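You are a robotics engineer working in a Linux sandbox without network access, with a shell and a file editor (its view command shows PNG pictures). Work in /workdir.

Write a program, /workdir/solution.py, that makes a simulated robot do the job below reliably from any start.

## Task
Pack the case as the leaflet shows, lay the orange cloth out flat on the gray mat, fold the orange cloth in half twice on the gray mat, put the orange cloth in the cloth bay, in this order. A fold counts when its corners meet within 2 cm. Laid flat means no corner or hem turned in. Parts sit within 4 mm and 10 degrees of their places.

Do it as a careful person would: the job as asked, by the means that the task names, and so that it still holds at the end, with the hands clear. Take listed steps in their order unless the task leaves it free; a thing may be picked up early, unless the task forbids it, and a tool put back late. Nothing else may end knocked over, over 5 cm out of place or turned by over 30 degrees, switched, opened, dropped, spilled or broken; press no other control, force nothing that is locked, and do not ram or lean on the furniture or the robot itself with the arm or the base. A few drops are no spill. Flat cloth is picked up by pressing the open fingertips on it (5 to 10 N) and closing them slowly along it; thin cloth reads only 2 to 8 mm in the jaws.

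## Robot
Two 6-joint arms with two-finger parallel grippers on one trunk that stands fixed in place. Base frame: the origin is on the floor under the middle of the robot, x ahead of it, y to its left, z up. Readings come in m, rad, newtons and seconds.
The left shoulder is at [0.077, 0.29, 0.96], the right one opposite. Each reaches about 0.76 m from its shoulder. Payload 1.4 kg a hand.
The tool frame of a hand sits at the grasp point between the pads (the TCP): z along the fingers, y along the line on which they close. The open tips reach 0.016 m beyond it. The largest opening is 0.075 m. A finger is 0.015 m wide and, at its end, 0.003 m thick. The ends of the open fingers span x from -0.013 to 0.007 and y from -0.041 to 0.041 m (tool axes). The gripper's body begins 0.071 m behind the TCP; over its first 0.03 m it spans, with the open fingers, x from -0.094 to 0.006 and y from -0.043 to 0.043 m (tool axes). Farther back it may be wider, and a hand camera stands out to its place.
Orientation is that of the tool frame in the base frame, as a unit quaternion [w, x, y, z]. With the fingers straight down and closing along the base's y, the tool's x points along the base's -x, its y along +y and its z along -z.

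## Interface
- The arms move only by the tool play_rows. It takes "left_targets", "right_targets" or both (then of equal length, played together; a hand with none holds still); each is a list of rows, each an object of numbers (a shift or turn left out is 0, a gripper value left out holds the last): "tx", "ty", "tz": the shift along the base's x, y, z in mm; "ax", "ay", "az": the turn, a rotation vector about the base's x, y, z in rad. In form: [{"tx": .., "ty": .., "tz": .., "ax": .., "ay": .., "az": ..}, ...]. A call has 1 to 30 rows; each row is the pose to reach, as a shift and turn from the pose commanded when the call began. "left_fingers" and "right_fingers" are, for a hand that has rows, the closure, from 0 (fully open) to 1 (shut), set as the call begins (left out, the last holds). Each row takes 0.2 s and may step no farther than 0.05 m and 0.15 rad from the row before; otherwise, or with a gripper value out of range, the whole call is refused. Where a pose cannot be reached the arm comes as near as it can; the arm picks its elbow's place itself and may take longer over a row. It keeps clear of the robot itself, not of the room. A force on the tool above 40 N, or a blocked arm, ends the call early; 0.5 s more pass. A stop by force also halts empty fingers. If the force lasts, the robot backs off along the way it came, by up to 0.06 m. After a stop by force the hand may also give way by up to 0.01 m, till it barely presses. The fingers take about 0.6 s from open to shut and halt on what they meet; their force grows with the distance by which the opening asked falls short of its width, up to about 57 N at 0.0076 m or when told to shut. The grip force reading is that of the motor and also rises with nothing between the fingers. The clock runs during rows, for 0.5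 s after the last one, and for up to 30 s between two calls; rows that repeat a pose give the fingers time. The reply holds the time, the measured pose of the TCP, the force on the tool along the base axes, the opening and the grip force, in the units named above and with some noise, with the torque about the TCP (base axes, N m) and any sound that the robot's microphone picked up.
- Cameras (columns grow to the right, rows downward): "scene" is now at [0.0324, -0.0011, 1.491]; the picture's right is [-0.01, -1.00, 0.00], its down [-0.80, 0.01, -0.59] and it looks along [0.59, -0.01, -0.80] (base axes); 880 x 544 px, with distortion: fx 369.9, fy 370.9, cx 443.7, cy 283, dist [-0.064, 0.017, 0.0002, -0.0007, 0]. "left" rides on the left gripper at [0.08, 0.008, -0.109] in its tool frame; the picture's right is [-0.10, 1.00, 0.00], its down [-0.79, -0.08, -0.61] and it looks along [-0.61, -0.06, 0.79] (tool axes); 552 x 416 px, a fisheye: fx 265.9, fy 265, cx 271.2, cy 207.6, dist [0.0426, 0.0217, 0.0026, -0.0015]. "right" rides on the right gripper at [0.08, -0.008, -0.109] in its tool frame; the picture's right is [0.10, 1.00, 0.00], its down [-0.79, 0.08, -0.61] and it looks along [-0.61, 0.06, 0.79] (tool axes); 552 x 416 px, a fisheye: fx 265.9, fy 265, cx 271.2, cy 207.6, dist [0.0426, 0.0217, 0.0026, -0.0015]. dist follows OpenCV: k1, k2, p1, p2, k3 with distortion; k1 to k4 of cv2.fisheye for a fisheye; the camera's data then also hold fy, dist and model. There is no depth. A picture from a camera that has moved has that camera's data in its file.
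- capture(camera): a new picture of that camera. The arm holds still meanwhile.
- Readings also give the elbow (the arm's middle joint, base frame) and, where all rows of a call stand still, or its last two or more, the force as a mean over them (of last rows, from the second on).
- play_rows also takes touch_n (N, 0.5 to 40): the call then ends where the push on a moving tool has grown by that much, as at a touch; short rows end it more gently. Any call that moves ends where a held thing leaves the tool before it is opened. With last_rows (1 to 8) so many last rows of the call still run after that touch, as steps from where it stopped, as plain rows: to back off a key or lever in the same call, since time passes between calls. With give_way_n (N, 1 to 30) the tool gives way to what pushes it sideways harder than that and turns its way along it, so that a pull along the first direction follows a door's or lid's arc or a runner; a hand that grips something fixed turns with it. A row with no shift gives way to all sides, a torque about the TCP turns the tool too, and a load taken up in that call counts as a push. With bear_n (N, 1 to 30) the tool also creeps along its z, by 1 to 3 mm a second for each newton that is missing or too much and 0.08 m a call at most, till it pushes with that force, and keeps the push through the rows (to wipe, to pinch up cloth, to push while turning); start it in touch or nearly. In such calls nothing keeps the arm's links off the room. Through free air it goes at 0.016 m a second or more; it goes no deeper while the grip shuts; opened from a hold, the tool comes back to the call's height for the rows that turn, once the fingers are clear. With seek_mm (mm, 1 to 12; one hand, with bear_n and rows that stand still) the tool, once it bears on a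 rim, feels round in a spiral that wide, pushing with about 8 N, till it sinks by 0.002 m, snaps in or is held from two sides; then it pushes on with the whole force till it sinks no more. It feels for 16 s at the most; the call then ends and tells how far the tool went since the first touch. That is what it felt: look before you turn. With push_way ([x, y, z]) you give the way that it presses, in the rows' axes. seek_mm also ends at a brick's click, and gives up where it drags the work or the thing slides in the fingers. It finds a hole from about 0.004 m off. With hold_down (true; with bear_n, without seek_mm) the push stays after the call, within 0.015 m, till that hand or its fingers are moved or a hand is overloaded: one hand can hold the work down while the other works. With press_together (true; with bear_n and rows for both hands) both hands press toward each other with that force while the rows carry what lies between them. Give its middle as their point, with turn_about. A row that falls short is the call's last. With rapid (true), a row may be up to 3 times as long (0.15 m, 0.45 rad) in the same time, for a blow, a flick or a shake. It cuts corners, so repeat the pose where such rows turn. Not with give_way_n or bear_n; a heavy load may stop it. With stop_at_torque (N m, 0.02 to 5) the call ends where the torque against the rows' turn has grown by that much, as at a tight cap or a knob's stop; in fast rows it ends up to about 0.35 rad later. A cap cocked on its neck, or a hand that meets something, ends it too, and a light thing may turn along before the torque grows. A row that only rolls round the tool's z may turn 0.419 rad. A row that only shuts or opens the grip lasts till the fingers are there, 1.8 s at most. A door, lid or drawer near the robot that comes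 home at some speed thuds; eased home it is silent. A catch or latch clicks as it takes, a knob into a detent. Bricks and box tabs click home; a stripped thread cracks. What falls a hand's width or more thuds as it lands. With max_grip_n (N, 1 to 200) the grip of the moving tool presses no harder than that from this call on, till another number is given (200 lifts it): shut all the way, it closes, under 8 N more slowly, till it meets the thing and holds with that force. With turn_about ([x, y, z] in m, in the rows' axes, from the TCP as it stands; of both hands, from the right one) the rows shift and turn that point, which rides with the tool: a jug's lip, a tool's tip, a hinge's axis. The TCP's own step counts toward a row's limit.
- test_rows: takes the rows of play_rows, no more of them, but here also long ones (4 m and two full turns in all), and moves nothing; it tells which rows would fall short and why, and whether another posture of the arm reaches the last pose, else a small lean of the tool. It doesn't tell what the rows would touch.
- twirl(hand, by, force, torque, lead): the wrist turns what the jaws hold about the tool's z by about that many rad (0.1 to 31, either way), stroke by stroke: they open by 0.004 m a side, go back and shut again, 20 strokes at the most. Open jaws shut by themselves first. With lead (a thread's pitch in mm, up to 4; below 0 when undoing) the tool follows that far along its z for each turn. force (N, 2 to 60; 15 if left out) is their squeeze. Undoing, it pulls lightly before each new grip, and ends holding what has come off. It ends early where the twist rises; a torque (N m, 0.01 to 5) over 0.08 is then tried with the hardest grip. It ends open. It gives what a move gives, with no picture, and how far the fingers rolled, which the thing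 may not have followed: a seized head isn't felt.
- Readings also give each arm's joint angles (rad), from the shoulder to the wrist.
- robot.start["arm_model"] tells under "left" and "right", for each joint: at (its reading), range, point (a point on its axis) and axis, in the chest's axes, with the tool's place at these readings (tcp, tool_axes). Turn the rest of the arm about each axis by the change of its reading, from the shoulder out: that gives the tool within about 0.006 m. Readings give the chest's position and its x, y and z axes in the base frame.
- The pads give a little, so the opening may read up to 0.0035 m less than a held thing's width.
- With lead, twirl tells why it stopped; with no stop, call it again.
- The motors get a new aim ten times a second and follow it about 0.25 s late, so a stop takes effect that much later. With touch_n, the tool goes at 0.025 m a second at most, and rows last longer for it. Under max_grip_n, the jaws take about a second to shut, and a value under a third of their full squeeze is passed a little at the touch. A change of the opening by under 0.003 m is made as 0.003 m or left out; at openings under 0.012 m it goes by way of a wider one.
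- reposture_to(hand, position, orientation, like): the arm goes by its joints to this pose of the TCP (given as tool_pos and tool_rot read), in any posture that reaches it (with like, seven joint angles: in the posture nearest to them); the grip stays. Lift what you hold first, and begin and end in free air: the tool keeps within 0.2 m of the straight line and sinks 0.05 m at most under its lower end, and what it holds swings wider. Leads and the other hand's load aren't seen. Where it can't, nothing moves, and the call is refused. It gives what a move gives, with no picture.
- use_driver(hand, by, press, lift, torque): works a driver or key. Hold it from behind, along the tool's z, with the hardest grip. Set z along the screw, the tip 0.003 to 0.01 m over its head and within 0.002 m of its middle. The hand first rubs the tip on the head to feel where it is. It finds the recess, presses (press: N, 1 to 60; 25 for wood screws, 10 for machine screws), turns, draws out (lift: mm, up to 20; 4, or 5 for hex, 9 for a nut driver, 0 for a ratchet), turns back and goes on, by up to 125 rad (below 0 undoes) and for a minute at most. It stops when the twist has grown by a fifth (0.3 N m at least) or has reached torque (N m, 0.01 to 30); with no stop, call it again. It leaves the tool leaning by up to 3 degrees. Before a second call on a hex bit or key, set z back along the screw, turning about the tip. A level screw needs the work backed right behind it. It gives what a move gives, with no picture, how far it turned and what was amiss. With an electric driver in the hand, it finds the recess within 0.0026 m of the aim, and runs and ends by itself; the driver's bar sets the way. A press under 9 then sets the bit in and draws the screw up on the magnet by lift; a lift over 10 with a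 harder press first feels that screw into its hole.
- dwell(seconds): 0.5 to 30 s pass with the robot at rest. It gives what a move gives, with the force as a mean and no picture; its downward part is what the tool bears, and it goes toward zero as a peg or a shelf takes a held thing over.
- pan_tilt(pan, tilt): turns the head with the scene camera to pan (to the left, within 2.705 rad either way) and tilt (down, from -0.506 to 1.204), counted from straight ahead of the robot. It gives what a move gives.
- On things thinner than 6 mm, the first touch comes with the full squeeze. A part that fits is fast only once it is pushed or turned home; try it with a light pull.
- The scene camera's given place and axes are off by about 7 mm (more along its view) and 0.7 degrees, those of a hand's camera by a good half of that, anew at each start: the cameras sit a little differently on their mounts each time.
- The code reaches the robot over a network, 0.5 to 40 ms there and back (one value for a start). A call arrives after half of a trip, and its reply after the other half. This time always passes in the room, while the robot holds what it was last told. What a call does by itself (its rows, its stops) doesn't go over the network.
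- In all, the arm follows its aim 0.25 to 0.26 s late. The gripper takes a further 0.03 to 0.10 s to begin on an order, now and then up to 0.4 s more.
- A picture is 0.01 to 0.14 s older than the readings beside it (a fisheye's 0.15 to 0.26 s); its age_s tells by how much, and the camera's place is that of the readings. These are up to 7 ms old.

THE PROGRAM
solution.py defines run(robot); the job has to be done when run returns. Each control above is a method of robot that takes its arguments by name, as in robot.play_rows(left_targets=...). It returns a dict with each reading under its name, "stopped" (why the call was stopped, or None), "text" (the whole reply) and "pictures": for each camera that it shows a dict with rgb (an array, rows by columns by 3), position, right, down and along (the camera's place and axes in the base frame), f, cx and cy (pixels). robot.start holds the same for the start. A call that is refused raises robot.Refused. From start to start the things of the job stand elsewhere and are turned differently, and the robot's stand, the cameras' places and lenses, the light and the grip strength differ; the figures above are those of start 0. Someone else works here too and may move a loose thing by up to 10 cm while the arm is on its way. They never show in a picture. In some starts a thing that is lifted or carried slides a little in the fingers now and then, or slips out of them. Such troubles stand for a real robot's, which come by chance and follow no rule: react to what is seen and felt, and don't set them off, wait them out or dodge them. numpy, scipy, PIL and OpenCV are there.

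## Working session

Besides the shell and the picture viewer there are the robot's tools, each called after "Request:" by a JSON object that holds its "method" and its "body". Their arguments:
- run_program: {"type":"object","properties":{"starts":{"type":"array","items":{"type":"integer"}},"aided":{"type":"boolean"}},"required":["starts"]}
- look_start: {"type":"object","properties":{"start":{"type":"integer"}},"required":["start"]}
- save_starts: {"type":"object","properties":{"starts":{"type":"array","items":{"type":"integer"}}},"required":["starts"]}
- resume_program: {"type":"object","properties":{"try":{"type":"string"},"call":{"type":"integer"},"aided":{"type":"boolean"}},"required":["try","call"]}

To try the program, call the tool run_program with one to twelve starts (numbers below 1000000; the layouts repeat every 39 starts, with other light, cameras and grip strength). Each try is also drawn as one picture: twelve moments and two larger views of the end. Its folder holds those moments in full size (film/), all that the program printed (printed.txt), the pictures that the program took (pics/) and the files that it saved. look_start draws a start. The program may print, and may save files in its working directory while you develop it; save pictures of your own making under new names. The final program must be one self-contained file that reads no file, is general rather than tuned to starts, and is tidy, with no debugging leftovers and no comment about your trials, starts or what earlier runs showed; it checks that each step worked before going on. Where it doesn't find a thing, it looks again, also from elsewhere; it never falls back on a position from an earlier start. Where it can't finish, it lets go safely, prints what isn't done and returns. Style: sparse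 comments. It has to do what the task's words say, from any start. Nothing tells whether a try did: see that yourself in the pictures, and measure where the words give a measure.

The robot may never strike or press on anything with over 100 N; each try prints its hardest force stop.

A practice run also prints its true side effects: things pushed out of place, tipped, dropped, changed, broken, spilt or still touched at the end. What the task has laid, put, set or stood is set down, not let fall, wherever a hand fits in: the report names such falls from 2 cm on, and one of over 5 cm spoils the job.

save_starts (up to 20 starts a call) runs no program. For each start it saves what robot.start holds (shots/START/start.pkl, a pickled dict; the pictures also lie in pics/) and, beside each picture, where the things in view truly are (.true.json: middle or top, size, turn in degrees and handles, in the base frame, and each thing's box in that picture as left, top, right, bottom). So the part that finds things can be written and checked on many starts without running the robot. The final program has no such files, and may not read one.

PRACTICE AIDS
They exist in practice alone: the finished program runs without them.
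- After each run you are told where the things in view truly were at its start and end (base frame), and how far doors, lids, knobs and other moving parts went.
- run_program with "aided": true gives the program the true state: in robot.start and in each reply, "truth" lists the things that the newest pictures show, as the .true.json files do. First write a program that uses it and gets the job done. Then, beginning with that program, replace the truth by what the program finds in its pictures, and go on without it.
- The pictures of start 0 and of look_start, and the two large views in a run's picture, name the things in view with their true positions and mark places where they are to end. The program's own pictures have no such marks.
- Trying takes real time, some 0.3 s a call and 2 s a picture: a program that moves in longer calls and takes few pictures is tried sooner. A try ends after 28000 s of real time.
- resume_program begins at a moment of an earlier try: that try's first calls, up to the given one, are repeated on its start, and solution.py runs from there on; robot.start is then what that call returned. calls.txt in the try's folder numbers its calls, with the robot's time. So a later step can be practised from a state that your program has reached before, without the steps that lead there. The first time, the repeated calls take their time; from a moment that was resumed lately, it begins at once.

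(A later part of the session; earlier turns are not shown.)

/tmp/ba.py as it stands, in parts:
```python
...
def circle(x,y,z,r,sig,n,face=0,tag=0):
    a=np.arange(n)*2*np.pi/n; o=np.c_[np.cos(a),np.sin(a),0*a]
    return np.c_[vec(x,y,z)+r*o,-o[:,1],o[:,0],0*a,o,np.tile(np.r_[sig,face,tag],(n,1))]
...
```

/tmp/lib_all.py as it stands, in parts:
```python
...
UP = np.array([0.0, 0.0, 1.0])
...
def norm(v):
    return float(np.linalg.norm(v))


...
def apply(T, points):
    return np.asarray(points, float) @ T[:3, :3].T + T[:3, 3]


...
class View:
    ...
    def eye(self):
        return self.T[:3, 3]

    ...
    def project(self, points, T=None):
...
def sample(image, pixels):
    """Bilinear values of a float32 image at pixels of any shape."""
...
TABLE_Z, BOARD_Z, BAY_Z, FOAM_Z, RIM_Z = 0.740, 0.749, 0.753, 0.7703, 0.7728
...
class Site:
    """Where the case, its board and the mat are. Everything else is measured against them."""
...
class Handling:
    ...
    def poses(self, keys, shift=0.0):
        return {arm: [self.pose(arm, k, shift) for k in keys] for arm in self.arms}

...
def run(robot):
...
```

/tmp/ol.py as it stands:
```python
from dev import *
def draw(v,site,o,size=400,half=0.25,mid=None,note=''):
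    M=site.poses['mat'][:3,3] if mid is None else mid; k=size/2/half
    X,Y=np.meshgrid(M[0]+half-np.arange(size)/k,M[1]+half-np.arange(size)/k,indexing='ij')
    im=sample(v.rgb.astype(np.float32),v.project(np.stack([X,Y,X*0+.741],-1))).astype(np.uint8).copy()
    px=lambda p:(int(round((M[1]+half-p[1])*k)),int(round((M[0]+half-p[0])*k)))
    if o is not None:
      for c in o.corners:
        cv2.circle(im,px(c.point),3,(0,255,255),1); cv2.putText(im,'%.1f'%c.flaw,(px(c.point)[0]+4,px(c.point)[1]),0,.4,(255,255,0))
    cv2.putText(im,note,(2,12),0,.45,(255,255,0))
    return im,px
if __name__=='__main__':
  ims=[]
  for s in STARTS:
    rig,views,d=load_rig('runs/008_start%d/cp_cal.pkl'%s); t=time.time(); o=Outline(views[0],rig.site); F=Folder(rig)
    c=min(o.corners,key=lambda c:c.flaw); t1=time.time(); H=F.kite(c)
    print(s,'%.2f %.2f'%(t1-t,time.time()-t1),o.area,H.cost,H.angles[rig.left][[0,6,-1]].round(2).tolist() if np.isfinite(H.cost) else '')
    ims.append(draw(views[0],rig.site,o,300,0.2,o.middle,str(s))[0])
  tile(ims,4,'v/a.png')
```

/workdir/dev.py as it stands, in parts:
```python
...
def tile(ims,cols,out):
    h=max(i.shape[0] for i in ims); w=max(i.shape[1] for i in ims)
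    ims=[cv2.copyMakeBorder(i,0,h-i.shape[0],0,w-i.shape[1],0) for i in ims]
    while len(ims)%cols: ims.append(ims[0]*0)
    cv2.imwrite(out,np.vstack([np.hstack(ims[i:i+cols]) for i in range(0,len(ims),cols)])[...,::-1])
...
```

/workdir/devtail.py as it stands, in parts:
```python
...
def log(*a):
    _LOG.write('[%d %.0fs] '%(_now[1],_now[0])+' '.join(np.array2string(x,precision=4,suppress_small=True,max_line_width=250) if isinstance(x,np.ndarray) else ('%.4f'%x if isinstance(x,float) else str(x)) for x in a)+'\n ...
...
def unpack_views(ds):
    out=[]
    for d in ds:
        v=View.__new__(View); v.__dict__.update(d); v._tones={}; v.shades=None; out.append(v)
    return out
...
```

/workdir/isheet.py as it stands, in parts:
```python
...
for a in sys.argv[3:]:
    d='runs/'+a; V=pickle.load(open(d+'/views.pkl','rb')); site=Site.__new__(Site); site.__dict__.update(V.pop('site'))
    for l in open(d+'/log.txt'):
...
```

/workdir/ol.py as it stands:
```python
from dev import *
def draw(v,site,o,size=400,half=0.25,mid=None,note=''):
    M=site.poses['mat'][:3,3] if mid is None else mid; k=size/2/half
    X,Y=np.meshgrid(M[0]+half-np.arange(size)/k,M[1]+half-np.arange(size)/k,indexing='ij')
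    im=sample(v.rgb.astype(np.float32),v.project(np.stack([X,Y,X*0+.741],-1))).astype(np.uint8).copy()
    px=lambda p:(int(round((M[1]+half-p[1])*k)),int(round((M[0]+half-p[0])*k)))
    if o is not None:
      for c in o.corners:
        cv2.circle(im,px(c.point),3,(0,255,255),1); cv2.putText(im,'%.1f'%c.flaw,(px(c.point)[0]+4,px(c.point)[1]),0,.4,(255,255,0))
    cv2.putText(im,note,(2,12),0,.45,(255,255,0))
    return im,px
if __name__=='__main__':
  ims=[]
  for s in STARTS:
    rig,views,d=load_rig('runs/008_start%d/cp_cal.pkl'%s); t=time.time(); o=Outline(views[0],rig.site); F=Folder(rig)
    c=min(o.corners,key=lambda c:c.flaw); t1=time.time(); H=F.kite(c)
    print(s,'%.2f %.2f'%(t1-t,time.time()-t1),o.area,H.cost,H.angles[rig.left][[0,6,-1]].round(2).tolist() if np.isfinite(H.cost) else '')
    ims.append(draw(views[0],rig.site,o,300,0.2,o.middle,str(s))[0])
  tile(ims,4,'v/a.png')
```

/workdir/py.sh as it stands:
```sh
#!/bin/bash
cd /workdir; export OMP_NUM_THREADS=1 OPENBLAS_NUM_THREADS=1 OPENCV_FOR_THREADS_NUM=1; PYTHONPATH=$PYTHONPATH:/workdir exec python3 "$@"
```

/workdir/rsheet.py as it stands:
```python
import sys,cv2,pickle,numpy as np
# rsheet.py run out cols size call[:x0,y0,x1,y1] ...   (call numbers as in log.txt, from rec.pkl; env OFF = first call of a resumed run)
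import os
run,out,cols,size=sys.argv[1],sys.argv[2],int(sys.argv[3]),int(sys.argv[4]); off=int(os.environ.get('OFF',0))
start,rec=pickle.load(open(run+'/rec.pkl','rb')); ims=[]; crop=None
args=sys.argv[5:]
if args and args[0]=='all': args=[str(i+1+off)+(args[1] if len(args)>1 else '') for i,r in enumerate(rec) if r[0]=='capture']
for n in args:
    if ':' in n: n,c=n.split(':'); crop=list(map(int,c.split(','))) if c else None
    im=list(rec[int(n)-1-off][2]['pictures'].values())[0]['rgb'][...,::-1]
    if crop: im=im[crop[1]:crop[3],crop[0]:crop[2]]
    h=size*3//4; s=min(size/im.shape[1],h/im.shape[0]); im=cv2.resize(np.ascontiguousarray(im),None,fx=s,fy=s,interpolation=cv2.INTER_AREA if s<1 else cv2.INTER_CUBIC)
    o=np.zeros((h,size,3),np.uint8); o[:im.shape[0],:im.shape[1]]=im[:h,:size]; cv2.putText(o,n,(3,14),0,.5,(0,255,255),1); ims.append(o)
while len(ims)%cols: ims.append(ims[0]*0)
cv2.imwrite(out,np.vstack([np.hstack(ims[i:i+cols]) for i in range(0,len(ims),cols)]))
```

```bash
cd /workdir; sed -n '/checkpoint f2/,$p' runs/049_start19/log.txt | grep -vE "TRUE|MEET|change|checkpoint" | cut -c1-190 | head -60
```

```text
[167 281s] press [('right', [-92, -33], [-0.02, 0.15, -0.18], [0.0, 0.0, 0.0]), ('left', [-100, 61], [-0.0, 0.0, 0.6], [-0.0, 0.0, 0.6])] cost 0.1558
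[173 292s]   pressed right miss [-1.4 -0.7  0.6] F [-0.4  0.1 10.1]
[173 292s]   pressed left miss [-0.6 -0.2 -0.9] F [2.3 1.6 8.5]
[179 303s]   shut right 0.0000 38.0000
[186 313s] SETBACK the cloth was not pinched
[188 314s] area 0.251 x(-152,-43 a90 f0.9) x(-20,-40 a84 f0.9) x(-24,95 a85 f0.4) 3(-147,93 a92 f1.8) 1(-156,84 a108 f3.0) [132 136 132 127]
[188 314s] press [('right', [-87, -32], [0.03, 0.15, -0.18], [0.0, 0.0, 0.0]), ('left', [-105, 56], [0.3, -0.15, 0.6], [0.3, -0.15, 0.6])] cost 0.2115
[194 323s]   pressed right miss [-2.2  0.5  0.6] F [-1.  -1.8  9.7]
[194 323s]   pressed left miss [-0.6 -0.6  0.7] F [ 0.4  1.2 10.1]
[200 333s]   shut right 0.0000 38.6000
[207 342s] SETBACK the cloth was not pinched
[209 343s] area 0.259 x(-153,-41 a92 f0.9) x(-15,-33 a86 f0.7) x(-25,102 a84 f0.6) 2(-148,97 a94 f2.1) 1(-157,88 a97 f2.4) [137 136 132 129]
[209 343s] press [('right', [-88, -27], [0.05, 0.3, -0.18], [0.0, 0.0, 0.0]), ('left', [-106, 61], [-0.0, 0.0, 0.6], [-0.0, 0.0, 0.6])] cost 0.2177
[215 353s]   pressed right miss [-1.9  0.1  0.4] F [-1.2 -1.  11.3]
[215 353s]   pressed left miss [-1.3  0.2 -0.6] F [-0.7  0.1  7.7]
[221 363s]   shut right 0.0000 34.9000
[228 372s] SETBACK the cloth was not pinched
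[230 372s] area 0.249 x(-147,-40 a87 f0.8) x(-17,-29 a86 f0.5) x(-27,105 a85 f0.4) 1(-158,86 a104 f2.7) [131 135 132 128]
[230 372s] press [('right', [-82, -25], [0.08, 0.3, -0.18], [0.0, 0.0, 0.0]), ('left', [-106, 62], [0.3, -0.15, 0.6], [0.3, -0.15, 0.6])] cost 0.2177
[236 382s]   pressed right miss [-2.6 -1.6 -0.3] F [-2.2 -3.4 11.9]
[236 382s]   pressed left miss [-2.1  0.2  0.8] F [-0.6  0.7 10.7]
[239 385s]   STOP stopped in row 1 (right hand): the force on the tool passed its limit at 40 N (the readings are from after the stop); the commanded pose is now the measured one
[242 392s]   shut right 0.0000 0.2000
[249 402s] SETBACK the cloth was not pinched
[251 403s] area 0.242 x(-147,-36 a86 f0.9) x(-18,-26 a85 f1.0) x(-29,108 a87 f0.3) 1(-159,87 a102 f2.6) [129 135 131 124]
[251 403s] press [('right', [-82, -21], [0.09, 0.3, -0.18], [0.0, 0.0, 0.0]), ('left', [-107, 63], [0.3, -0.15, 0.6], [0.3, -0.15, 0.6])] cost 0.2177
[257 412s]   pressed right miss [-2.6 -0.2  0.6] F [-1.2 -1.6 11. ]
[257 412s]   pressed left miss [-0.8  0.1  0.9] F [-1.9  0.5 10.1]
[263 422s]   shut right 0.0000 33.8000
[270 431s] SETBACK the cloth was not pinched
[272 432s] area 0.242 x(-141,-39 a87 f1.0) x(-16,-22 a87 f0.8) x(-31,111 a85 f0.4) 1(-161,85 a106 f3.1) [126 135 132 126]
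[272 432s] press [('right', [-77, -20], [0.13, 0.3, -0.18], [0.0, 0.0, 0.0]), ('left', [-108, 63], [0.3, -0.15, 0.6], [0.3, -0.15, 0.6])] cost 0.2177
[278 442s]   pressed right miss [-1.4  1.7  0.7] F [ 3.3  3.1 11.3]
[278 442s]   pressed left miss [-0.6 -0.2  0.9] F [1.  1.3 8.9]
[284 452s]   shut right 0.0000 37.5000
[291 461s] SETBACK the cloth was not pinched
[293 462s] area 0.262 x(-146,-46 a91 f0.9) x(-10,-29 a89 f0.5) x(-28,104 a88 f0.2) 3(-159,91 a94 f1.8) [136 135 131 137]
[293 462s] press [('right', [-82, -28], [0.11, 0.3, -0.18], [0.0, 0.0, 0.0]), ('left', [-106, 64], [-0.0, -0.15, 0.6], [-0.0, -0.15, 0.6])] cost 0.2177
[299 471s]   pressed right miss [-2.9 -1.1  0.6] F [-1.3 -2.5 10.6]
[299 471s]   pressed left miss [-0.9  0.2  0.8] F [-0.7  0.7  9.6]
[302 474s]   STOP stopped in row 1 (right hand): the force on the tool passed its limit at 40 N (the readings are from after the stop); the commanded pose is now the measured one
[305 481s]   shut right 0.0014 50.0000
[309 489s]   carried right 0.0011 50.0000 miss [0.9 2.4 4.6] F [-6.1 -0.7  0.4]
[317 506s] in bay 0.2666 [-0.0763 -0.0541] [0.0667 0.085 ] [0.1348 0.1274 0.1342 0.1369]
[325 518s] area 0.279 x(4,-380 a101 f1.8) x(141,-368 a95 f0.7) x(134,-239 a98 f0.5) 3(-3,-240 a91 f0.4) [137 129 138 140]
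[325 518s] BADFOLD 2
[325 518s] DO fetch 16.1103
[325 518s] press [('left', [19, -252], [-1.55, 0.6, 0.0], [-2.2, -0.3, 0.0])] cost 16.1103
[330 530s]   pressed left miss [ 0.6 -0.3  0.1] F [ 3.4 -1.  11.3]
[332 532s]   shut left 0.0025 10.3000
[336 541s]   carried left 0.0025 9.9000 miss [0.8 4.7 2.9] F [ 0.3 -1.2  3.3]
[343 551s] area 0.341 x(-146,-47 a158 f4.8) x(-100,-74 a87 f0.9) x(29,147 a84 f0.4) 3(-42,187 a109 f3.5) 2(-82,180 a79 f1.9) x(-171,-8 a101 f1.1) [ 97 257 116 209]
[346 558s] parallax [8, 4, 12, 1, 8, 1]
[346 558s] pairs [(0.4, 4, 5), (0.9, 3, 5), (1.1, 4, 1), (2.6, 1, 2)]
[346 558s]   lift 0.5038
[346 558s] DO lay 0.4353 
[346 558s] press [('left', [-60, 166], [1.48, -0.15, 0.0], [1.57, -0.15, 0.0]), ('right', [-147, -18], [0.7, 0.3, 0.0], [1.57, 0.15, 0.0])] cost 0.5038
[352 570s]   pressed left miss [1.1 0.4 0.4] F [-0.5  1.7 10.9]
[352 570s]   pressed right miss [-0.8 -1.5 -0.7] F [ 0.7 -0.4 11.4]
[354 572s]   shut left 0.0025 8.4000
```

```bash
cd /workdir; grep -E " area|DO |BRUSH|BAD|SETB|pairs|parallax" runs/049_start8/log.txt | cut -c1-200; c=$(grep -E "s\]  TRUE" runs/049_start8/log.txt | sed 's/^\[\([0-9]*\) .*/\1/' | tr '\n' ',' | sed 's/,$//'); ./py.sh osheet.py v/a.png 6 300 049_start8:$c
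```

```text
[6 13s] area 0.233 x(-24,-66 a126 f4.6) x(-2,-60 a119 f3.8) 2(21,-19 a93 f0.4) x(1,147 a99 f1.2) 0(-46,168 a74 f1.7) 3(-119,2 a93 f0.6) [132 208  51 181]
[8 13s] parallax [5, 25, 2, 24, 16, 3]
[8 13s] pairs [(2.4, 5, 2), (4.6, 2, 4), (5.5, 3, 5), (5.8, 2, 5)]
[8 13s] DO drag 2.8390 
[20 47s] area 0.274 x(-69,-164 a122 f3.1) 2(-22,-188 a91 f0.2) x(95,33 a65 f1.9) x(40,40 a152 f6.8) x(4,33 a115 f3.2) 1(-10,0 a151 f8.9) 3(-56,-43 a93 f0.8) 
[23 53s] parallax [2, 1, 13, 17, 5, 1, 1]
[23 53s] pairs [(-1.1, 6, 1), (1.4, 4, 1), (2.9, 4, 0), (3.2, 5, 1)]
[23 53s] DO lay -0.5700 
[49 92s] area 0.351 x(-119,-172 a82 f2.6) x(108,-220 a85 f1.9) 0(130,-151 a94 f0.5) x(-29,-67 a135 f3.1) 
[51 92s] parallax [8, 22, 1, 10]
[51 92s] pairs [(6.4, 0, 2), (6.4, 2, 3), (7.1, 2, 0), (8.8, 1, 3)]
[51 92s] DO lay 6.6093 
[67 118s] SETBACK the cloth was not pinched
[69 120s] area 0.350 x(-121,-168 a79 f2.7) x(108,-217 a103 f2.6) 0(130,-164 a87 f0.3) 
[71 120s] parallax [0, 22, 1]
[71 120s] pairs [(5.6, 0, 2), (6.5, 2, 0), (9.5, 0, 1), (13.6, 1, 0)]
[71 120s] DO lay 5.8217 
[95 167s] area 0.485 2(27,-176 a113 f1.9) x(136,-205 a85 f1.0) x(170,65 a110 f2.1) 0(146,81 a75 f2.3) 1(-24,-32 a97 f0.7) [112 273 218 153]
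[97 167s] parallax [10, 7, 8, 1, 1]
[97 167s] pairs [(3.2, 4, 1), (4.4, 2, 4), (5.1, 3, 4), (6.0, 4, 0)]
[97 167s] DO lay 3.3479 
[122 205s] area 0.485 x(-100,-191 a106 f2.2) 2(-7,-139 a94 f0.4) x(85,-30 a141 f3.1) 0(98,1 a76 f1.8) 1(-128,82 a60 f3.8) [106 176 241 275]
[124 205s] parallax [1, 1, 16, 8, 0]
[124 205s] pairs [(3.9, 1, 3), (6.8, 0, 3), (7.0, 3, 4), (7.9, 0, 1)]
[124 205s] DO lay 3.9754 
[151 253s] area 0.376 2(166,-186 a77 f1.5) x(169,52 a122 f2.1) 0(155,88 a102 f1.4) x(19,20 a133 f2.8) x(-9,-26 a91 f0.3) [236 274 152  55]
[153 253s] parallax [0, 10, 0, 10, 1]
[153 253s] pairs [(2.9, 4, 0), (3.4, 2, 4), (4.3, 1, 4), (6.8, 0, 2)]
[153 253s] DO drag 3.3184 
[164 283s] area 0.367 x(55,-160 a166 f5.3) 2(105,-196 a74 f2.2) x(169,48 a123 f2.1) 0(158,86 a99 f1.3) x(20,28 a136 f3.1) x(-6,-15 a111 f2.1) [253  39 194 213]
[167 289s] parallax [9, 2, 10, 0, 7, 1]
[167 289s] pairs [(0.8, 5, 1), (2.6, 4, 1), (4.5, 3, 5), (5.0, 2, 5)]
[167 289s] DO lay 0.9247 
[193 329s] area 0.332 2(-120,-161 a45 f3.1) x(55,86 a129 f2.2) 0(55,128 a81 f0.9) x(-123,85 a116 f2.2) [303  42 183 247]
[195 329s] parallax [2, 4, 4, 1]
[195 329s] pairs []
[195 329s] DO fetch 0.0783
[214 369s] area 0.256 2(-4,-141 a32 f5.6) 0(10,173 a30 f9.3) x(-22,175 a101 f1.7) x(-66,41 a131 f2.5) 
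[217 375s] parallax [2, 2, 4, 4]
[217 375s] pairs [(3.2, 2, 3), (6.1, 2, 0), (6.6, 1, 3), (7.2, 0, 2)]
[217 375s] DO lay 3.4510 
[241 417s] area 0.748 3(-133,-212 a78 f2.3) 2(113,-191 a77 f1.2) x(79,-83 a173 f19.6) 1(81,-19 a84 f0.6) x(-154,15 a103 f1.1) [247 174 238 229]
[243 417s] parallax [21, 4, 25, 3, 6]
[243 417s] pairs [(1.9, 3, 4), (3.5, 1, 3), (6.5, 0, 1), (6.7, 4, 0)]
[243 417s] DO lay 3.5638 
[270 466s] area 0.898 x(-78,-132 a90 f0.8) 2(172,-176 a87 f0.3) 1(165,83 a106 f1.5) 0(-67,101 a90 f0.4) [254 260 233 233]
[281 487s] area 0.931 x(-105,-156 a105 f1.3) 2(154,-169 a89 f0.0) 1(130,85 a102 f1.1) 0(-110,90 a89 f0.4) [259 256 241 246]
[292 504s] area 0.942 3(-97,-151 a114 f1.7) 2(152,-172 a89 f0.3) 1(151,91 a98 f1.0) 0(-105,93 a91 f0.2) [250 263 257 245]
[303 523s] area 0.952 3(-108,-160 a118 f1.9) 2(149,-172 a90 f0.3) 1(145,87 a97 f0.7) 0(-112,89 a90 f0.4) [258 259 257 249]
[314 543s] area 0.951 3(-110,-162 a116 f1.8) 2(148,-172 a90 f0.3) 1(141,86 a98 f0.9) 0(-116,85 a91 f0.4) [258 259 257 248]
```

View /workdir/v/a.png

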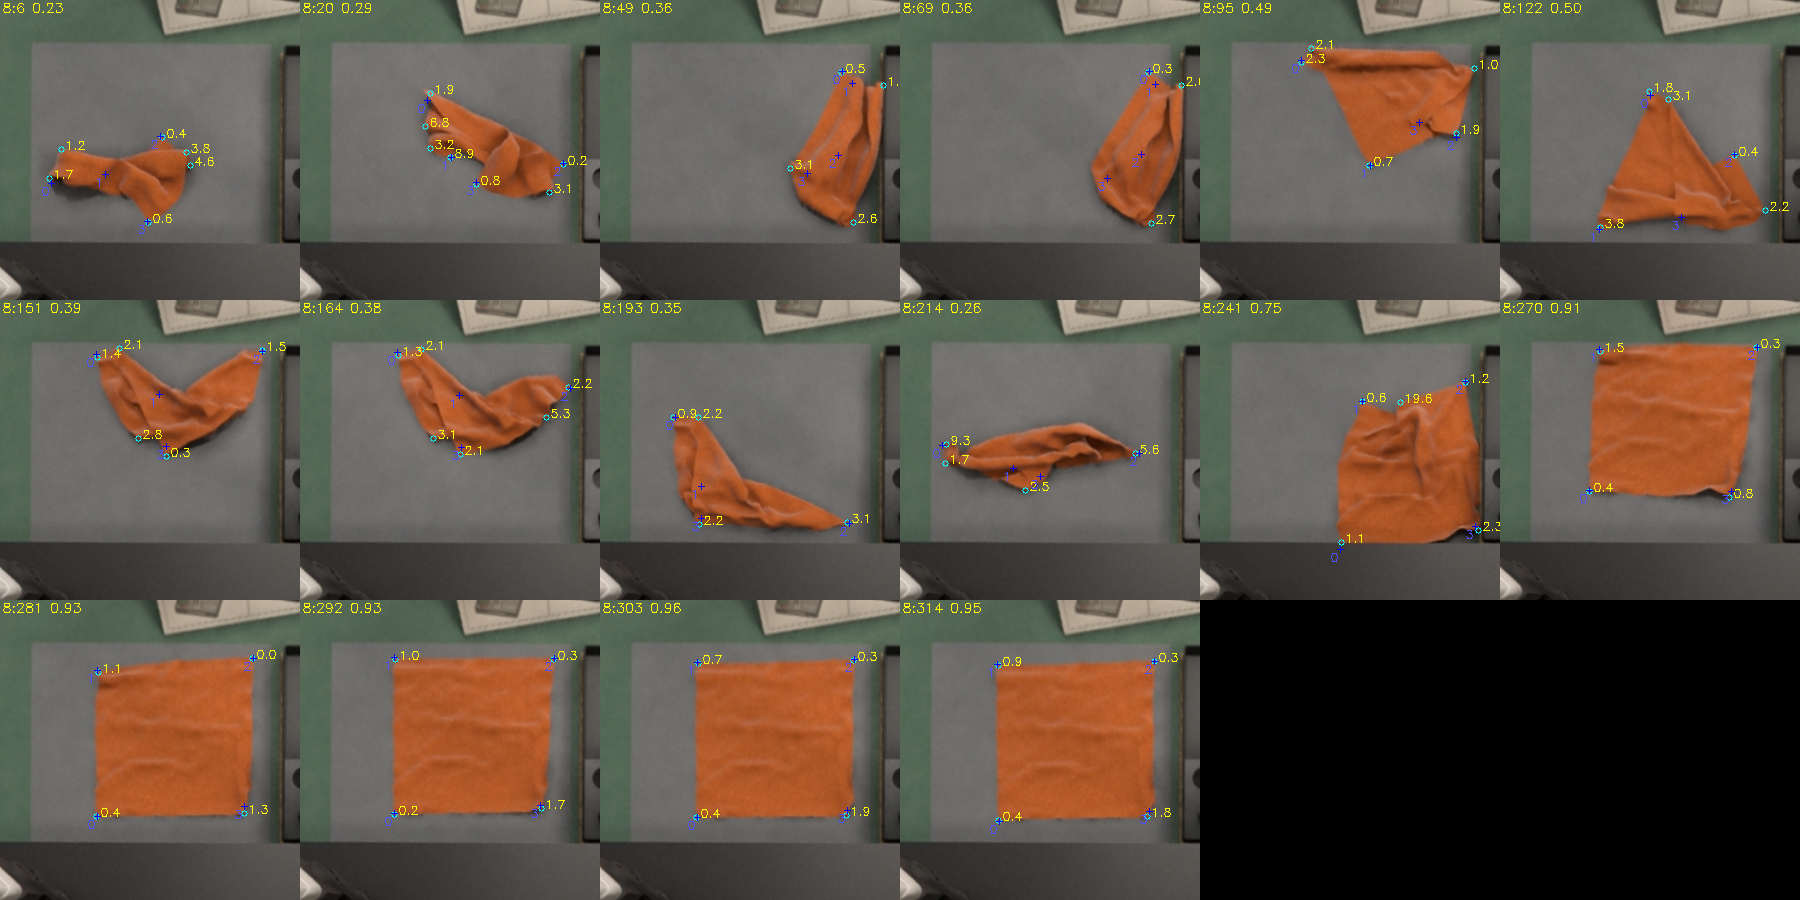

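```bash
cd /workdir; sed -n '/^\[23 /,/^\[49 /p' runs/049_start8/log.txt | cut -c1-200; python3 rsheet.py runs/049_start19 v/a.png 4 420 171:130,80,430,330 181:130,80,430,330 202 265 307; for s in 0 4 11 14 25 32 33 35 1 7; do sed -n '/checkpoint f2/,$p' runs/049_start$s/log.txt | grep -E "pressed right|shut right" | head -2 | cut -c10-100 | tr '\n' ' '; echo; done
```

```text
[23 53s] parallax [2, 1, 13, 17, 5, 1, 1]
[23 53s] pairs [(-1.1, 6, 1), (1.4, 4, 1), (2.9, 4, 0), (3.2, 5, 1)]
[23 53s]   lift 5.0661
[23 53s] DO lay -0.5700 
[23 53s] press [('left', [-40, -64], [-1.91, 0.72, 0.0], [-1.47, 0.72, 0.0]), ('right', [-18, -162], [2.41, 0.72, 0.0], [1.47, 0.3, 0.0])] cost 5.0661
[27 60s]   change 0.0426
[29 64s]   pressed left miss [-0.9 -1.1  0.1] F [-0.2  1.6 12.1]
[29 64s]   pressed right miss [-1.5  0.5  0.2] F [-0.7 -1.6 10.6]
[31 66s]   shut left 0.0022 5.6000
[31 66s]   shut right 0.0018 8.9000
[32 66s] shut TRUE open 0.2700 top 0.7750 corners [[82, 32, 31], [-12, -3, 2], [-21, -193, 1], [-49, -50, 1]]
[35 70s]   carried left 0.0022 6.0000 miss [-0.6 -0.8 -1.1] F [-4.  -1.4 -3.3]
[35 70s]   carried right 0.0018 8.7000 miss [-0.2  1.4 -4.1] F [4.6 3.3 3.1]
[38 73s]    stretch 0.1399 behind 0.0120 0.0022 0.0018
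[38 73s] down 1.2703 [[[-1.32, 0.45, -0.25], [-1.62, 0.45, 0.0]], [[1.32, 0.72, 0.25], [1.47, 0.15, 0.0]]]
[39 75s]   carried left 0.0022 5.9000 miss [ -3.2 -29.2   3.4] F [-5.5 -4.8 -2. ]
[39 75s]   carried right 0.0018 8.9000 miss [-7.8 27.7  9.7] F [-6.8  0.6 -4.4]
[40 77s]   STOP stopped in row 4 (left hand): the held thing left the tool; the commanded pose is now the measured one
[40 77s]   carried left 0.0000 41.0000 miss [250.3  22.9 220. ] F [ 0.6 -0.8 -0.2]
[40 77s]   carried right 0.0018 8.3000 miss [252.4 -27.3 213. ] F [ 0.3 -0.8  0.1]
[41 82s]   carried left 0.0000 41.5000 miss [ 0.8 -0.3 -0.3] F [-2.  -1.1  1.9]
[41 82s]   carried right 0.0018 8.0000 miss [2.  1.2 3.6] F [-2.4 -3.4  2.5]
[45 86s]   slid left [9. 4. 0.] [-3.  4.  0.] [-2.3 -0.7  1.9]
[45 86s]   slid right [-1. -8.  0.] [-3. -4.  0.] [-2.6 -3.5  2. ]
[49 92s]  TRUE open 0.3600 top 0.7800 corners [[133, -152, 1], [113, -170, 2], [-7, -147, 2], [-38, -95, 14]]
]   pressed right miss [-1.6  1.   0.7] F [-1.3 -1.1  9.5] ]   shut right 0.0021 57.1000 
]   pressed right miss [-1.1  2.   0.6] F [ 1.5  1.6 11. ] ]   shut right 0.0008 0.0000 
]   pressed right miss [-2.2 -0.7 -2.3] F [ 0.3  0.6 10.7] ]   shut right 0.0022 57.3000 
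]   pressed right miss [-2.4 -0.9  0.4] F [-3.2 -2.7 11.9] ]   shut right 0.0020 58.4000 
]   pressed right miss [-2.   2.4  1.2] F [-1.7 -1.7 11.4] ]   shut right 0.0020 59.5000 
]   pressed right miss [-0.2  0.   2.2] F [ 0.2 -0.8 11.2] ]   shut right 0.0065 29.7000 
]   pressed right miss [-1.  -2.2  0.8] F [-0.2  0.1 11.4] ]   shut right 0.0024 50.1000 
]   pressed right miss [-0.9 -0.9  1.3] F [-1.8 -2.4 10.3] ]   shut right 0.0021 51.4000 
]   pressed right miss [-1.2 -1.5  1. ] F [-0.3 -2.9  9.8] ]   shut right 0.0017 57.2000 
]   pressed right miss [-4.2 -4.1  0.8] F [-2.5 -3.3  9.5] ]   shut right 0.0021 57.2000 
```

View /workdir/v/a.png

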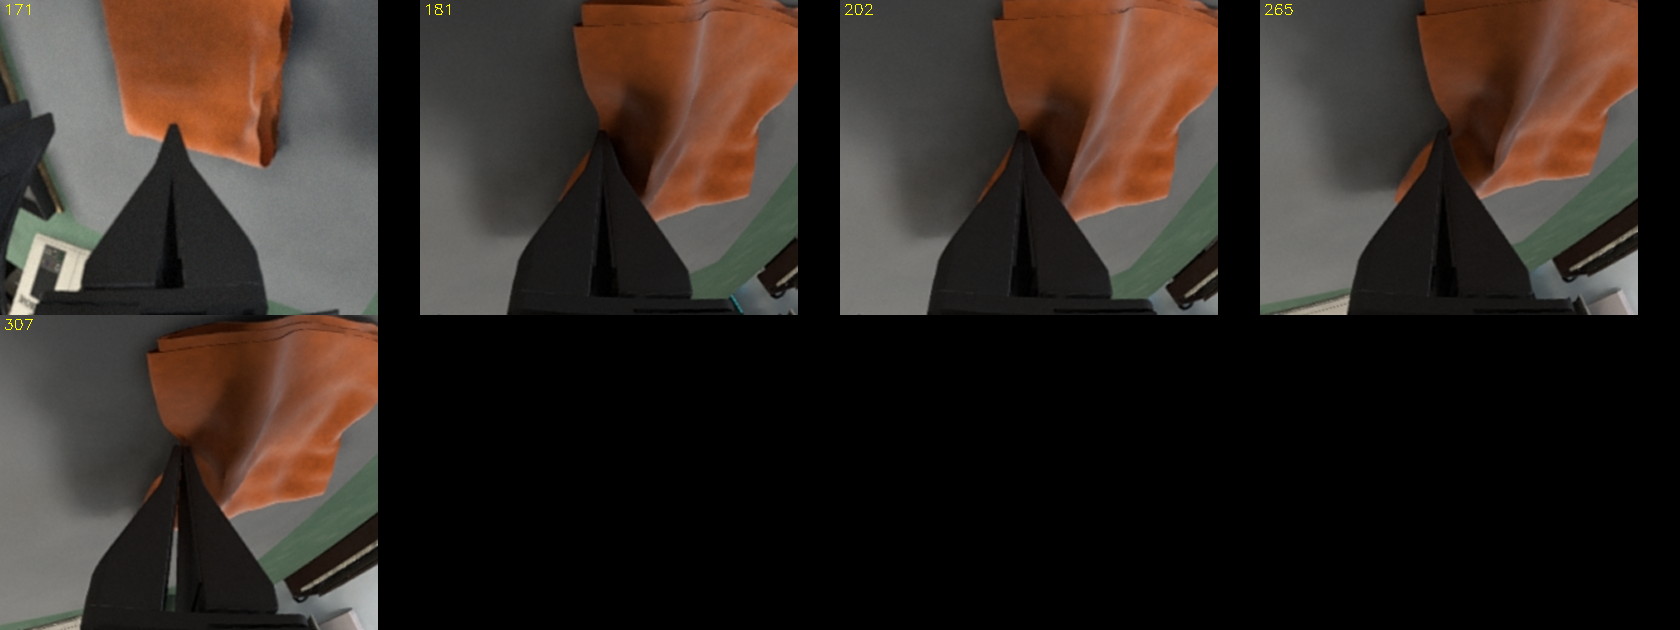

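```bash
cd /workdir; cat > /tmp/opt.py <<'E'
import re,subprocess,numpy as np,itertools,sys
t=subprocess.run(['python3','rel.py',*sys.argv[1:]],capture_output=True,text=True).stdout
S={'-':[],'bay':[]}
for l in t.split('\n'):
    seen=set()
    for tag,a in re.findall(r'\| (\S+) ((?:-?\d+,-?\d+,-?\d+ ){3})',l):
        if tag=='arr': seen=set()
        if tag in S and tag not in seen:
            seen.add(tag); p=np.array([[0,0,0]]+[list(map(int,x.split(','))) for x in a.split()])
            if np.abs(p).max()<45: S[tag].append(p)
for k in S: S[k]=np.array(S[k],float); print(k,len(S[k]),'mean',S[k].mean(0)[1:].round(1).tolist(),'sd',S[k].std(0)[1:].round(1).tolist())
def cost(f1x,f2x,f2y,dim):
    out=[]
    for k in S:
        p=S[k].copy(); p[:,1:3,0]+=f1x; p[:,2:,0]+=f2x; p[:,2:,1]+=f2y
        d=np.linalg.norm((p[:,:,None]-p[:,None])[...,:dim],axis=3).max((1,2)); out.append((np.mean(1/(1+np.exp(-(d-20)/2.5))),np.median(d)))
    return np.array(out)
for dim in (2,3):
    R=sorted((cost(*g,dim)[:,0].sum(),g) for g in itertools.product(range(0,9,2),range(-8,3,2),range(-6,7,2)))
    print(dim,'now',cost(0,0,0,dim).round(2).tolist()); [print('  ',g,cost(*g,dim).round(2).tolist()) for c,g in R[:3]]
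E
python3 /tmp/opt.py 049; python3 /tmp/opt.py 045 049
```

```text
- 12 mean [[-3.8, 0.4, 1.9], [-3.3, 6.7, 6.1], [4.0, 1.8, 11.2]] sd [[5.4, 5.0, 0.9], [8.3, 4.7, 4.9], [5.4, 6.5, 5.4]]
bay 11 mean [[-4.4, 0.4, 2.2], [-4.0, 3.3, 5.3], [-0.1, -7.1, 8.8]] sd [[5.9, 5.0, 1.3], [7.1, 5.0, 5.1], [8.7, 10.7, 4.4]]
2 now [[0.2, 14.95], [0.29, 15.52]]
   (6, -2, 0) [[0.13, 13.87], [0.26, 14.21]]
   (4, -2, 0) [[0.14, 13.75], [0.25, 14.21]]
   (6, -4, 0) [[0.14, 13.95], [0.26, 14.21]]
3 now [[0.39, 18.09], [0.35, 17.03]]
   (6, -2, 0) [[0.3, 16.43], [0.34, 17.83]]
   (6, -4, 0) [[0.3, 16.78], [0.34, 19.03]]
   (4, -2, 0) [[0.31, 16.72], [0.34, 17.83]]
- 20 mean [[-0.0, 2.6, 1.2], [3.6, 6.6, 6.2], [5.0, 2.0, 10.0]] sd [[6.7, 5.8, 1.9], [15.1, 5.4, 5.4], [6.5, 6.0, 5.2]]
bay 18 mean [[-2.2, 1.2, 1.8], [0.2, 3.3, 5.3], [2.2, -5.1, 8.2]] sd [[6.4, 4.1, 1.2], [11.1, 5.1, 4.7], [8.3, 9.9, 4.2]]
2 now [[0.32, 15.02], [0.3, 14.47]]
   (4, -2, 0) [[0.28, 14.02], [0.28, 13.63]]
   (4, -4, 0) [[0.29, 15.46], [0.28, 14.95]]
   (2, -2, 0) [[0.3, 14.66], [0.28, 14.3]]
3 now [[0.45, 18.09], [0.35, 15.24]]
   (4, -2, 0) [[0.41, 16.97], [0.35, 15.93]]
   (2, -2, 0) [[0.42, 17.42], [0.34, 15.88]]
   (6, -2, 0) [[0.41, 17.01], [0.37, 16.61]]
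```

```bash
cd /workdir; cat ol.py dev.py; sed -n 1,140p src/a_geom.py
```

```text
from dev import *
def draw(v,site,o,size=400,half=0.25,mid=None,note=''):
    M=site.poses['mat'][:3,3] if mid is None else mid; k=size/2/half
    X,Y=np.meshgrid(M[0]+half-np.arange(size)/k,M[1]+half-np.arange(size)/k,indexing='ij')
    im=sample(v.rgb.astype(np.float32),v.project(np.stack([X,Y,X*0+.741],-1))).astype(np.uint8).copy()
    px=lambda p:(int(round((M[1]+half-p[1])*k)),int(round((M[0]+half-p[0])*k)))
    if o is not None:
      for c in o.corners:
        cv2.circle(im,px(c.point),3,(0,255,255),1); cv2.putText(im,'%.1f'%c.flaw,(px(c.point)[0]+4,px(c.point)[1]),0,.4,(255,255,0))
    cv2.putText(im,note,(2,12),0,.45,(255,255,0))
    return im,px
if __name__=='__main__':
  ims=[]
  for s in STARTS:
    rig,views,d=load_rig('runs/008_start%d/cp_cal.pkl'%s); t=time.time(); o=Outline(views[0],rig.site); F=Folder(rig)
    c=min(o.corners,key=lambda c:c.flaw); t1=time.time(); H=F.kite(c)
    print(s,'%.2f %.2f'%(t1-t,time.time()-t1),o.area,H.cost,H.angles[rig.left][[0,6,-1]].round(2).tolist() if np.isfinite(H.cost) else '')
    ims.append(draw(views[0],rig.site,o,300,0.2,o.middle,str(s))[0])
  tile(ims,4,'v/a.png')
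import sys,glob,pickle,time,os
src=''.join(open(f).read() for f in sorted(glob.glob('/workdir/src/[a-y]_*.py')))
open('/tmp/lib_all.py','w').write(src)
exec(compile(src,'/tmp/lib_all.py','exec'))
np.set_printoptions(precision=4,suppress=True,linewidth=200)
from truth import truth
def unpack_views(ds):
    out=[]
    for d in ds:
        v=View.__new__(View); v.__dict__.update(d); v._tones={}; v.shades=None; out.append(v)
    return out
def load_cp(path):
    n,d=pickle.load(open(path,'rb'))
    site=Site.__new__(Site); site.__dict__.update(d['site'])
    return site,unpack_views(d['extra'].get('views',[])),d
def tile(ims,cols,out):
    h=max(i.shape[0] for i in ims); w=max(i.shape[1] for i in ims)
    ims=[cv2.copyMakeBorder(i,0,h-i.shape[0],0,w-i.shape[1],0) for i in ims]
    while len(ims)%cols: ims.append(ims[0]*0)
    cv2.imwrite(out,np.vstack([np.hstack(ims[i:i+cols]) for i in range(0,len(ims),cols)])[...,::-1])
TRUE_NAMES={'head cleaner bottle':'cleaner bottle'}
def true_parts(s,site,T=None):
    T=T or truth(s%39); C=site.poses['case']; off=-vec(*[t for t in truth(s%39) if t['name']=='tape care case'][0]['centre'][:2],0)
    out={}
    for t in T:
        n=TRUE_NAMES.get(t['name'],t['name'])
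        if n=='leader roll': n='red leader roll' if 'red leader roll' not in out else 'green leader roll'
        if n in SHAPES and n not in out: out[n]=(apply(C,t['centre']+off),np.radians(t['yaw'])+rotvec(C[:3,:3])[2],t['tilt'])
    return out
STARTS=(0,1,4,7,8,11,14,19,25,32,33,35)
def log(*a):
    if os.environ.get('L'): print(*a)
class FakeRobot:
    Refused=RuntimeError
    def __init__(s,start): s.start=start
def load_rig(path):
    site,views,d=load_cp(path); rig=Rig(FakeRobot(d['start'])); rig.site=site; rig.scene_fix=d['fix']
    for k,a in rig.arms.items(): a.__dict__.update(d['arms'][k])
    return rig,views,d
PICS=0
def true_cloth(*a): pass
HOOK=None
def peek(*a): pass
"""Packs the tape care case, then spreads, folds and stows the orange cloth."""
import contextlib
import copy
import itertools

import cv2
import numpy as np
from scipy import ndimage, optimize, stats
from scipy.spatial.transform import Rotation

UP = np.array([0.0, 0.0, 1.0])
DOWN = np.diag([-1.0, 1.0, -1.0])
HANDS = ("left", "right")


def vec(*values):
    return np.array(values, float)


def unit(v):
    v = np.asarray(v, float)
    return v / (np.linalg.norm(v, axis=-1, keepdims=True) + 1e-12)


def norm(v):
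    return float(np.linalg.norm(v))


def dot(a, b):
    return np.sum(a * b, -1)


def rot(rotvec):
    return cv2.Rodrigues(np.asarray(rotvec, float))[0]


def rotvec(matrix):
    return Rotation.from_matrix(matrix).as_rotvec()


def rot_z(angle):
    return rot([0.0, 0.0, angle])


def wrap(angle, period=2 * np.pi):
    return (angle + period / 2) % period - period / 2


def pose(position, matrix=None):
    T = np.eye(4)
    T[:3, 3] = position
    if matrix is not None:
        T[:3, :3] = matrix
    return T


def inverse(T):
    return pose(-T[:3, :3].T @ T[:3, 3], T[:3, :3].T)


def apply(T, points):
    return np.asarray(points, float) @ T[:3, :3].T + T[:3, 3]


def shifted(T, shift):
    return pose(T[:3, 3] + shift, T[:3, :3])


def nudged(T, step):
    """T shifted by step[:3] and turned by step[3:], both in the base's axes."""
    return pose(T[:3, 3] + step[:3], rot(step[3:]) @ T[:3, :3])


def gap(A, B):
    """The step that nudges pose A onto pose B."""
    return np.r_[B[:3, 3] - A[:3, 3], rotvec(B[:3, :3] @ A[:3, :3].T)]


def facing_down(yaw=0.0, lean=0.0):
    """Tool axes; a positive lean swings the fingertips away from the hand camera's side."""
    return rot_z(yaw) @ rot([0.0, -lean, 0.0]) @ DOWN


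class View:
    """One picture with its lens and the pose of its camera."""

    def __init__(self, picture):
        self.rgb = np.ascontiguousarray(picture["rgb"], np.uint8)
        self.height, self.width = self.rgb.shape[:2]
        self.focal = vec(picture["f"], picture.get("fy", picture["f"]))
        self.centre = vec(picture["cx"], picture["cy"])
        self.dist = np.r_[np.asarray(picture.get("dist", []), float), np.zeros(5)]
        self.fisheye = picture.get("model") == "fisheye"
        u, _, vt = np.linalg.svd(np.array([picture[k] for k in ("right", "down", "along")], float).T)
        self.told = pose(picture["position"], u @ vt)
        self.T = self.told.copy()
        self.blind = np.zeros((self.height, self.width), bool)
        if self.fisheye:
            rows, columns = np.ogrid[:self.height, :self.width]
            self.blind = np.hypot(columns - self.centre[0], rows - self.centre[1]) > 1.13 * self.focal[0]
        self._tones, self.shades = {}, None

    @property
    def eye(self):
        return self.T[:3, 3]

    def _distort(self, xy):
        k1, k2, p1, p2, k3 = self.dist[:5]
        x, y = xy[..., 0], xy[..., 1]
        r2 = np.minimum(x * x + y * y, 4.0)
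        gain = 1 + r2 * (k1 + r2 * (k2 + r2 * k3))
        return np.stack([x * gain + 2 * p1 * x * y + p2 * (r2 + 2 * x * x),
                         y * gain + 2 * p2 * x * y + p1 * (r2 + 2 * y * y)], -1)

    def _bend(self, angle):
        k, a2 = self.dist, angle * angle
        return 1 + a2 * (k[0] + a2 * (k[1] + a2 * (k[2] + a2 * k[3])))

    def project(self, points, T=None):
        T = self.T if T is None else T
        p = (np.asarray(points, float) - T[:3, 3]) @ T[:3, :3]
        if self.fisheye:
            r = np.hypot(p[..., 0], p[..., 1]) + 1e-12
            angle = np.minimum(np.arctan2(r, p[..., 2]), 1.7)
            xy = p[..., :2] * (angle * self._bend(angle) / r)[..., None]
        else:
            xy = self._distort(p[..., :2] / np.maximum(p[..., 2:], 1e-3))
        return xy * self.focal + self.centre

    def rays(self, pixels):
        seen = (np.asarray(pixels, float) - self.centre) / self.focal
        if self.fisheye:
            r = np.linalg.norm(seen, axis=-1) + 1e-12
            angle = r.copy()
            for _ in range(8):
                angle = r / self._bend(angle)
            d = np.concatenate([seen * (np.sin(angle) / r)[..., None], np.cos(angle)[..., None]], -1)
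        else:
            xy = seen.copy()
            for _ in range(10):
```

```bash
cd /workdir; cat > /tmp/te.py <<'E'
from ol import *
import re,ast
ims=[]
for s in (4,11,1,35,0,33,32,14,25,19):
    run='runs/049_start%d'%s
    V=pickle.load(open(run+'/views.pkl','rb')); site=Site.__new__(Site); site.__dict__.update(V.pop('site')); txt=open(run+'/log.txt').read()
    n=int(re.search(r'checkpoint f2 call (\d+)',txt)[1])
    c=np.array(ast.literal_eval(re.findall(r'TRUE open \S+ top \S+ corners (.*)',txt[:txt.index('checkpoint f2')])[-1]))/1000
    c=apply(site.poses['mat'],c)+TABLE_Z*UP
    ks=[k for k in V if k>n and V[k]['fisheye']][:2]
    for k in ks:
        v=unpack_views([V[k]])[0]; mid=c.mean(0)+(0.03,-0.03,0); size=340; half=0.06; kk=size/2/half
        X,Y=np.meshgrid(mid[0]+half-np.arange(size)/kk,mid[1]+half-np.arange(size)/kk,indexing='ij')
        im=sample(v.rgb.astype(np.float32),v.project(np.stack([X,Y,X*0+.746],-1)))
        g=im[...,0]; o=(im[...,0]>1.5*im[...,2]); m=np.median(g[o]) if o.any() else 100
        e=np.clip((np.log(cv2.GaussianBlur(g,(0,0),1.2)+1)-np.log(m))*330+150,0,255); im=np.where(o[...,None],e[...,None],im).astype(np.uint8).copy()
        for p in c:
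            q=v.eye+(p-v.eye)*(.746-v.eye[2])/(p[2]-v.eye[2]); cv2.circle(im,(int((mid[1]+half-q[1])*kk),int((mid[0]+half-q[0])*kk)),2,(255,0,0) if p[2]==c[:,2].max() else (0,255,255),-1)
        cv2.putText(im,'%d:%d'%(s,k),(2,12),0,.45,(255,255,0)); ims.append(im)
tile(ims,5,'v/a.png') if 0 else tile(ims[1::2]+ims[0::2],5,'v/a.png')
E
./py.sh /tmp/te.py
```

```text
(no output)
```

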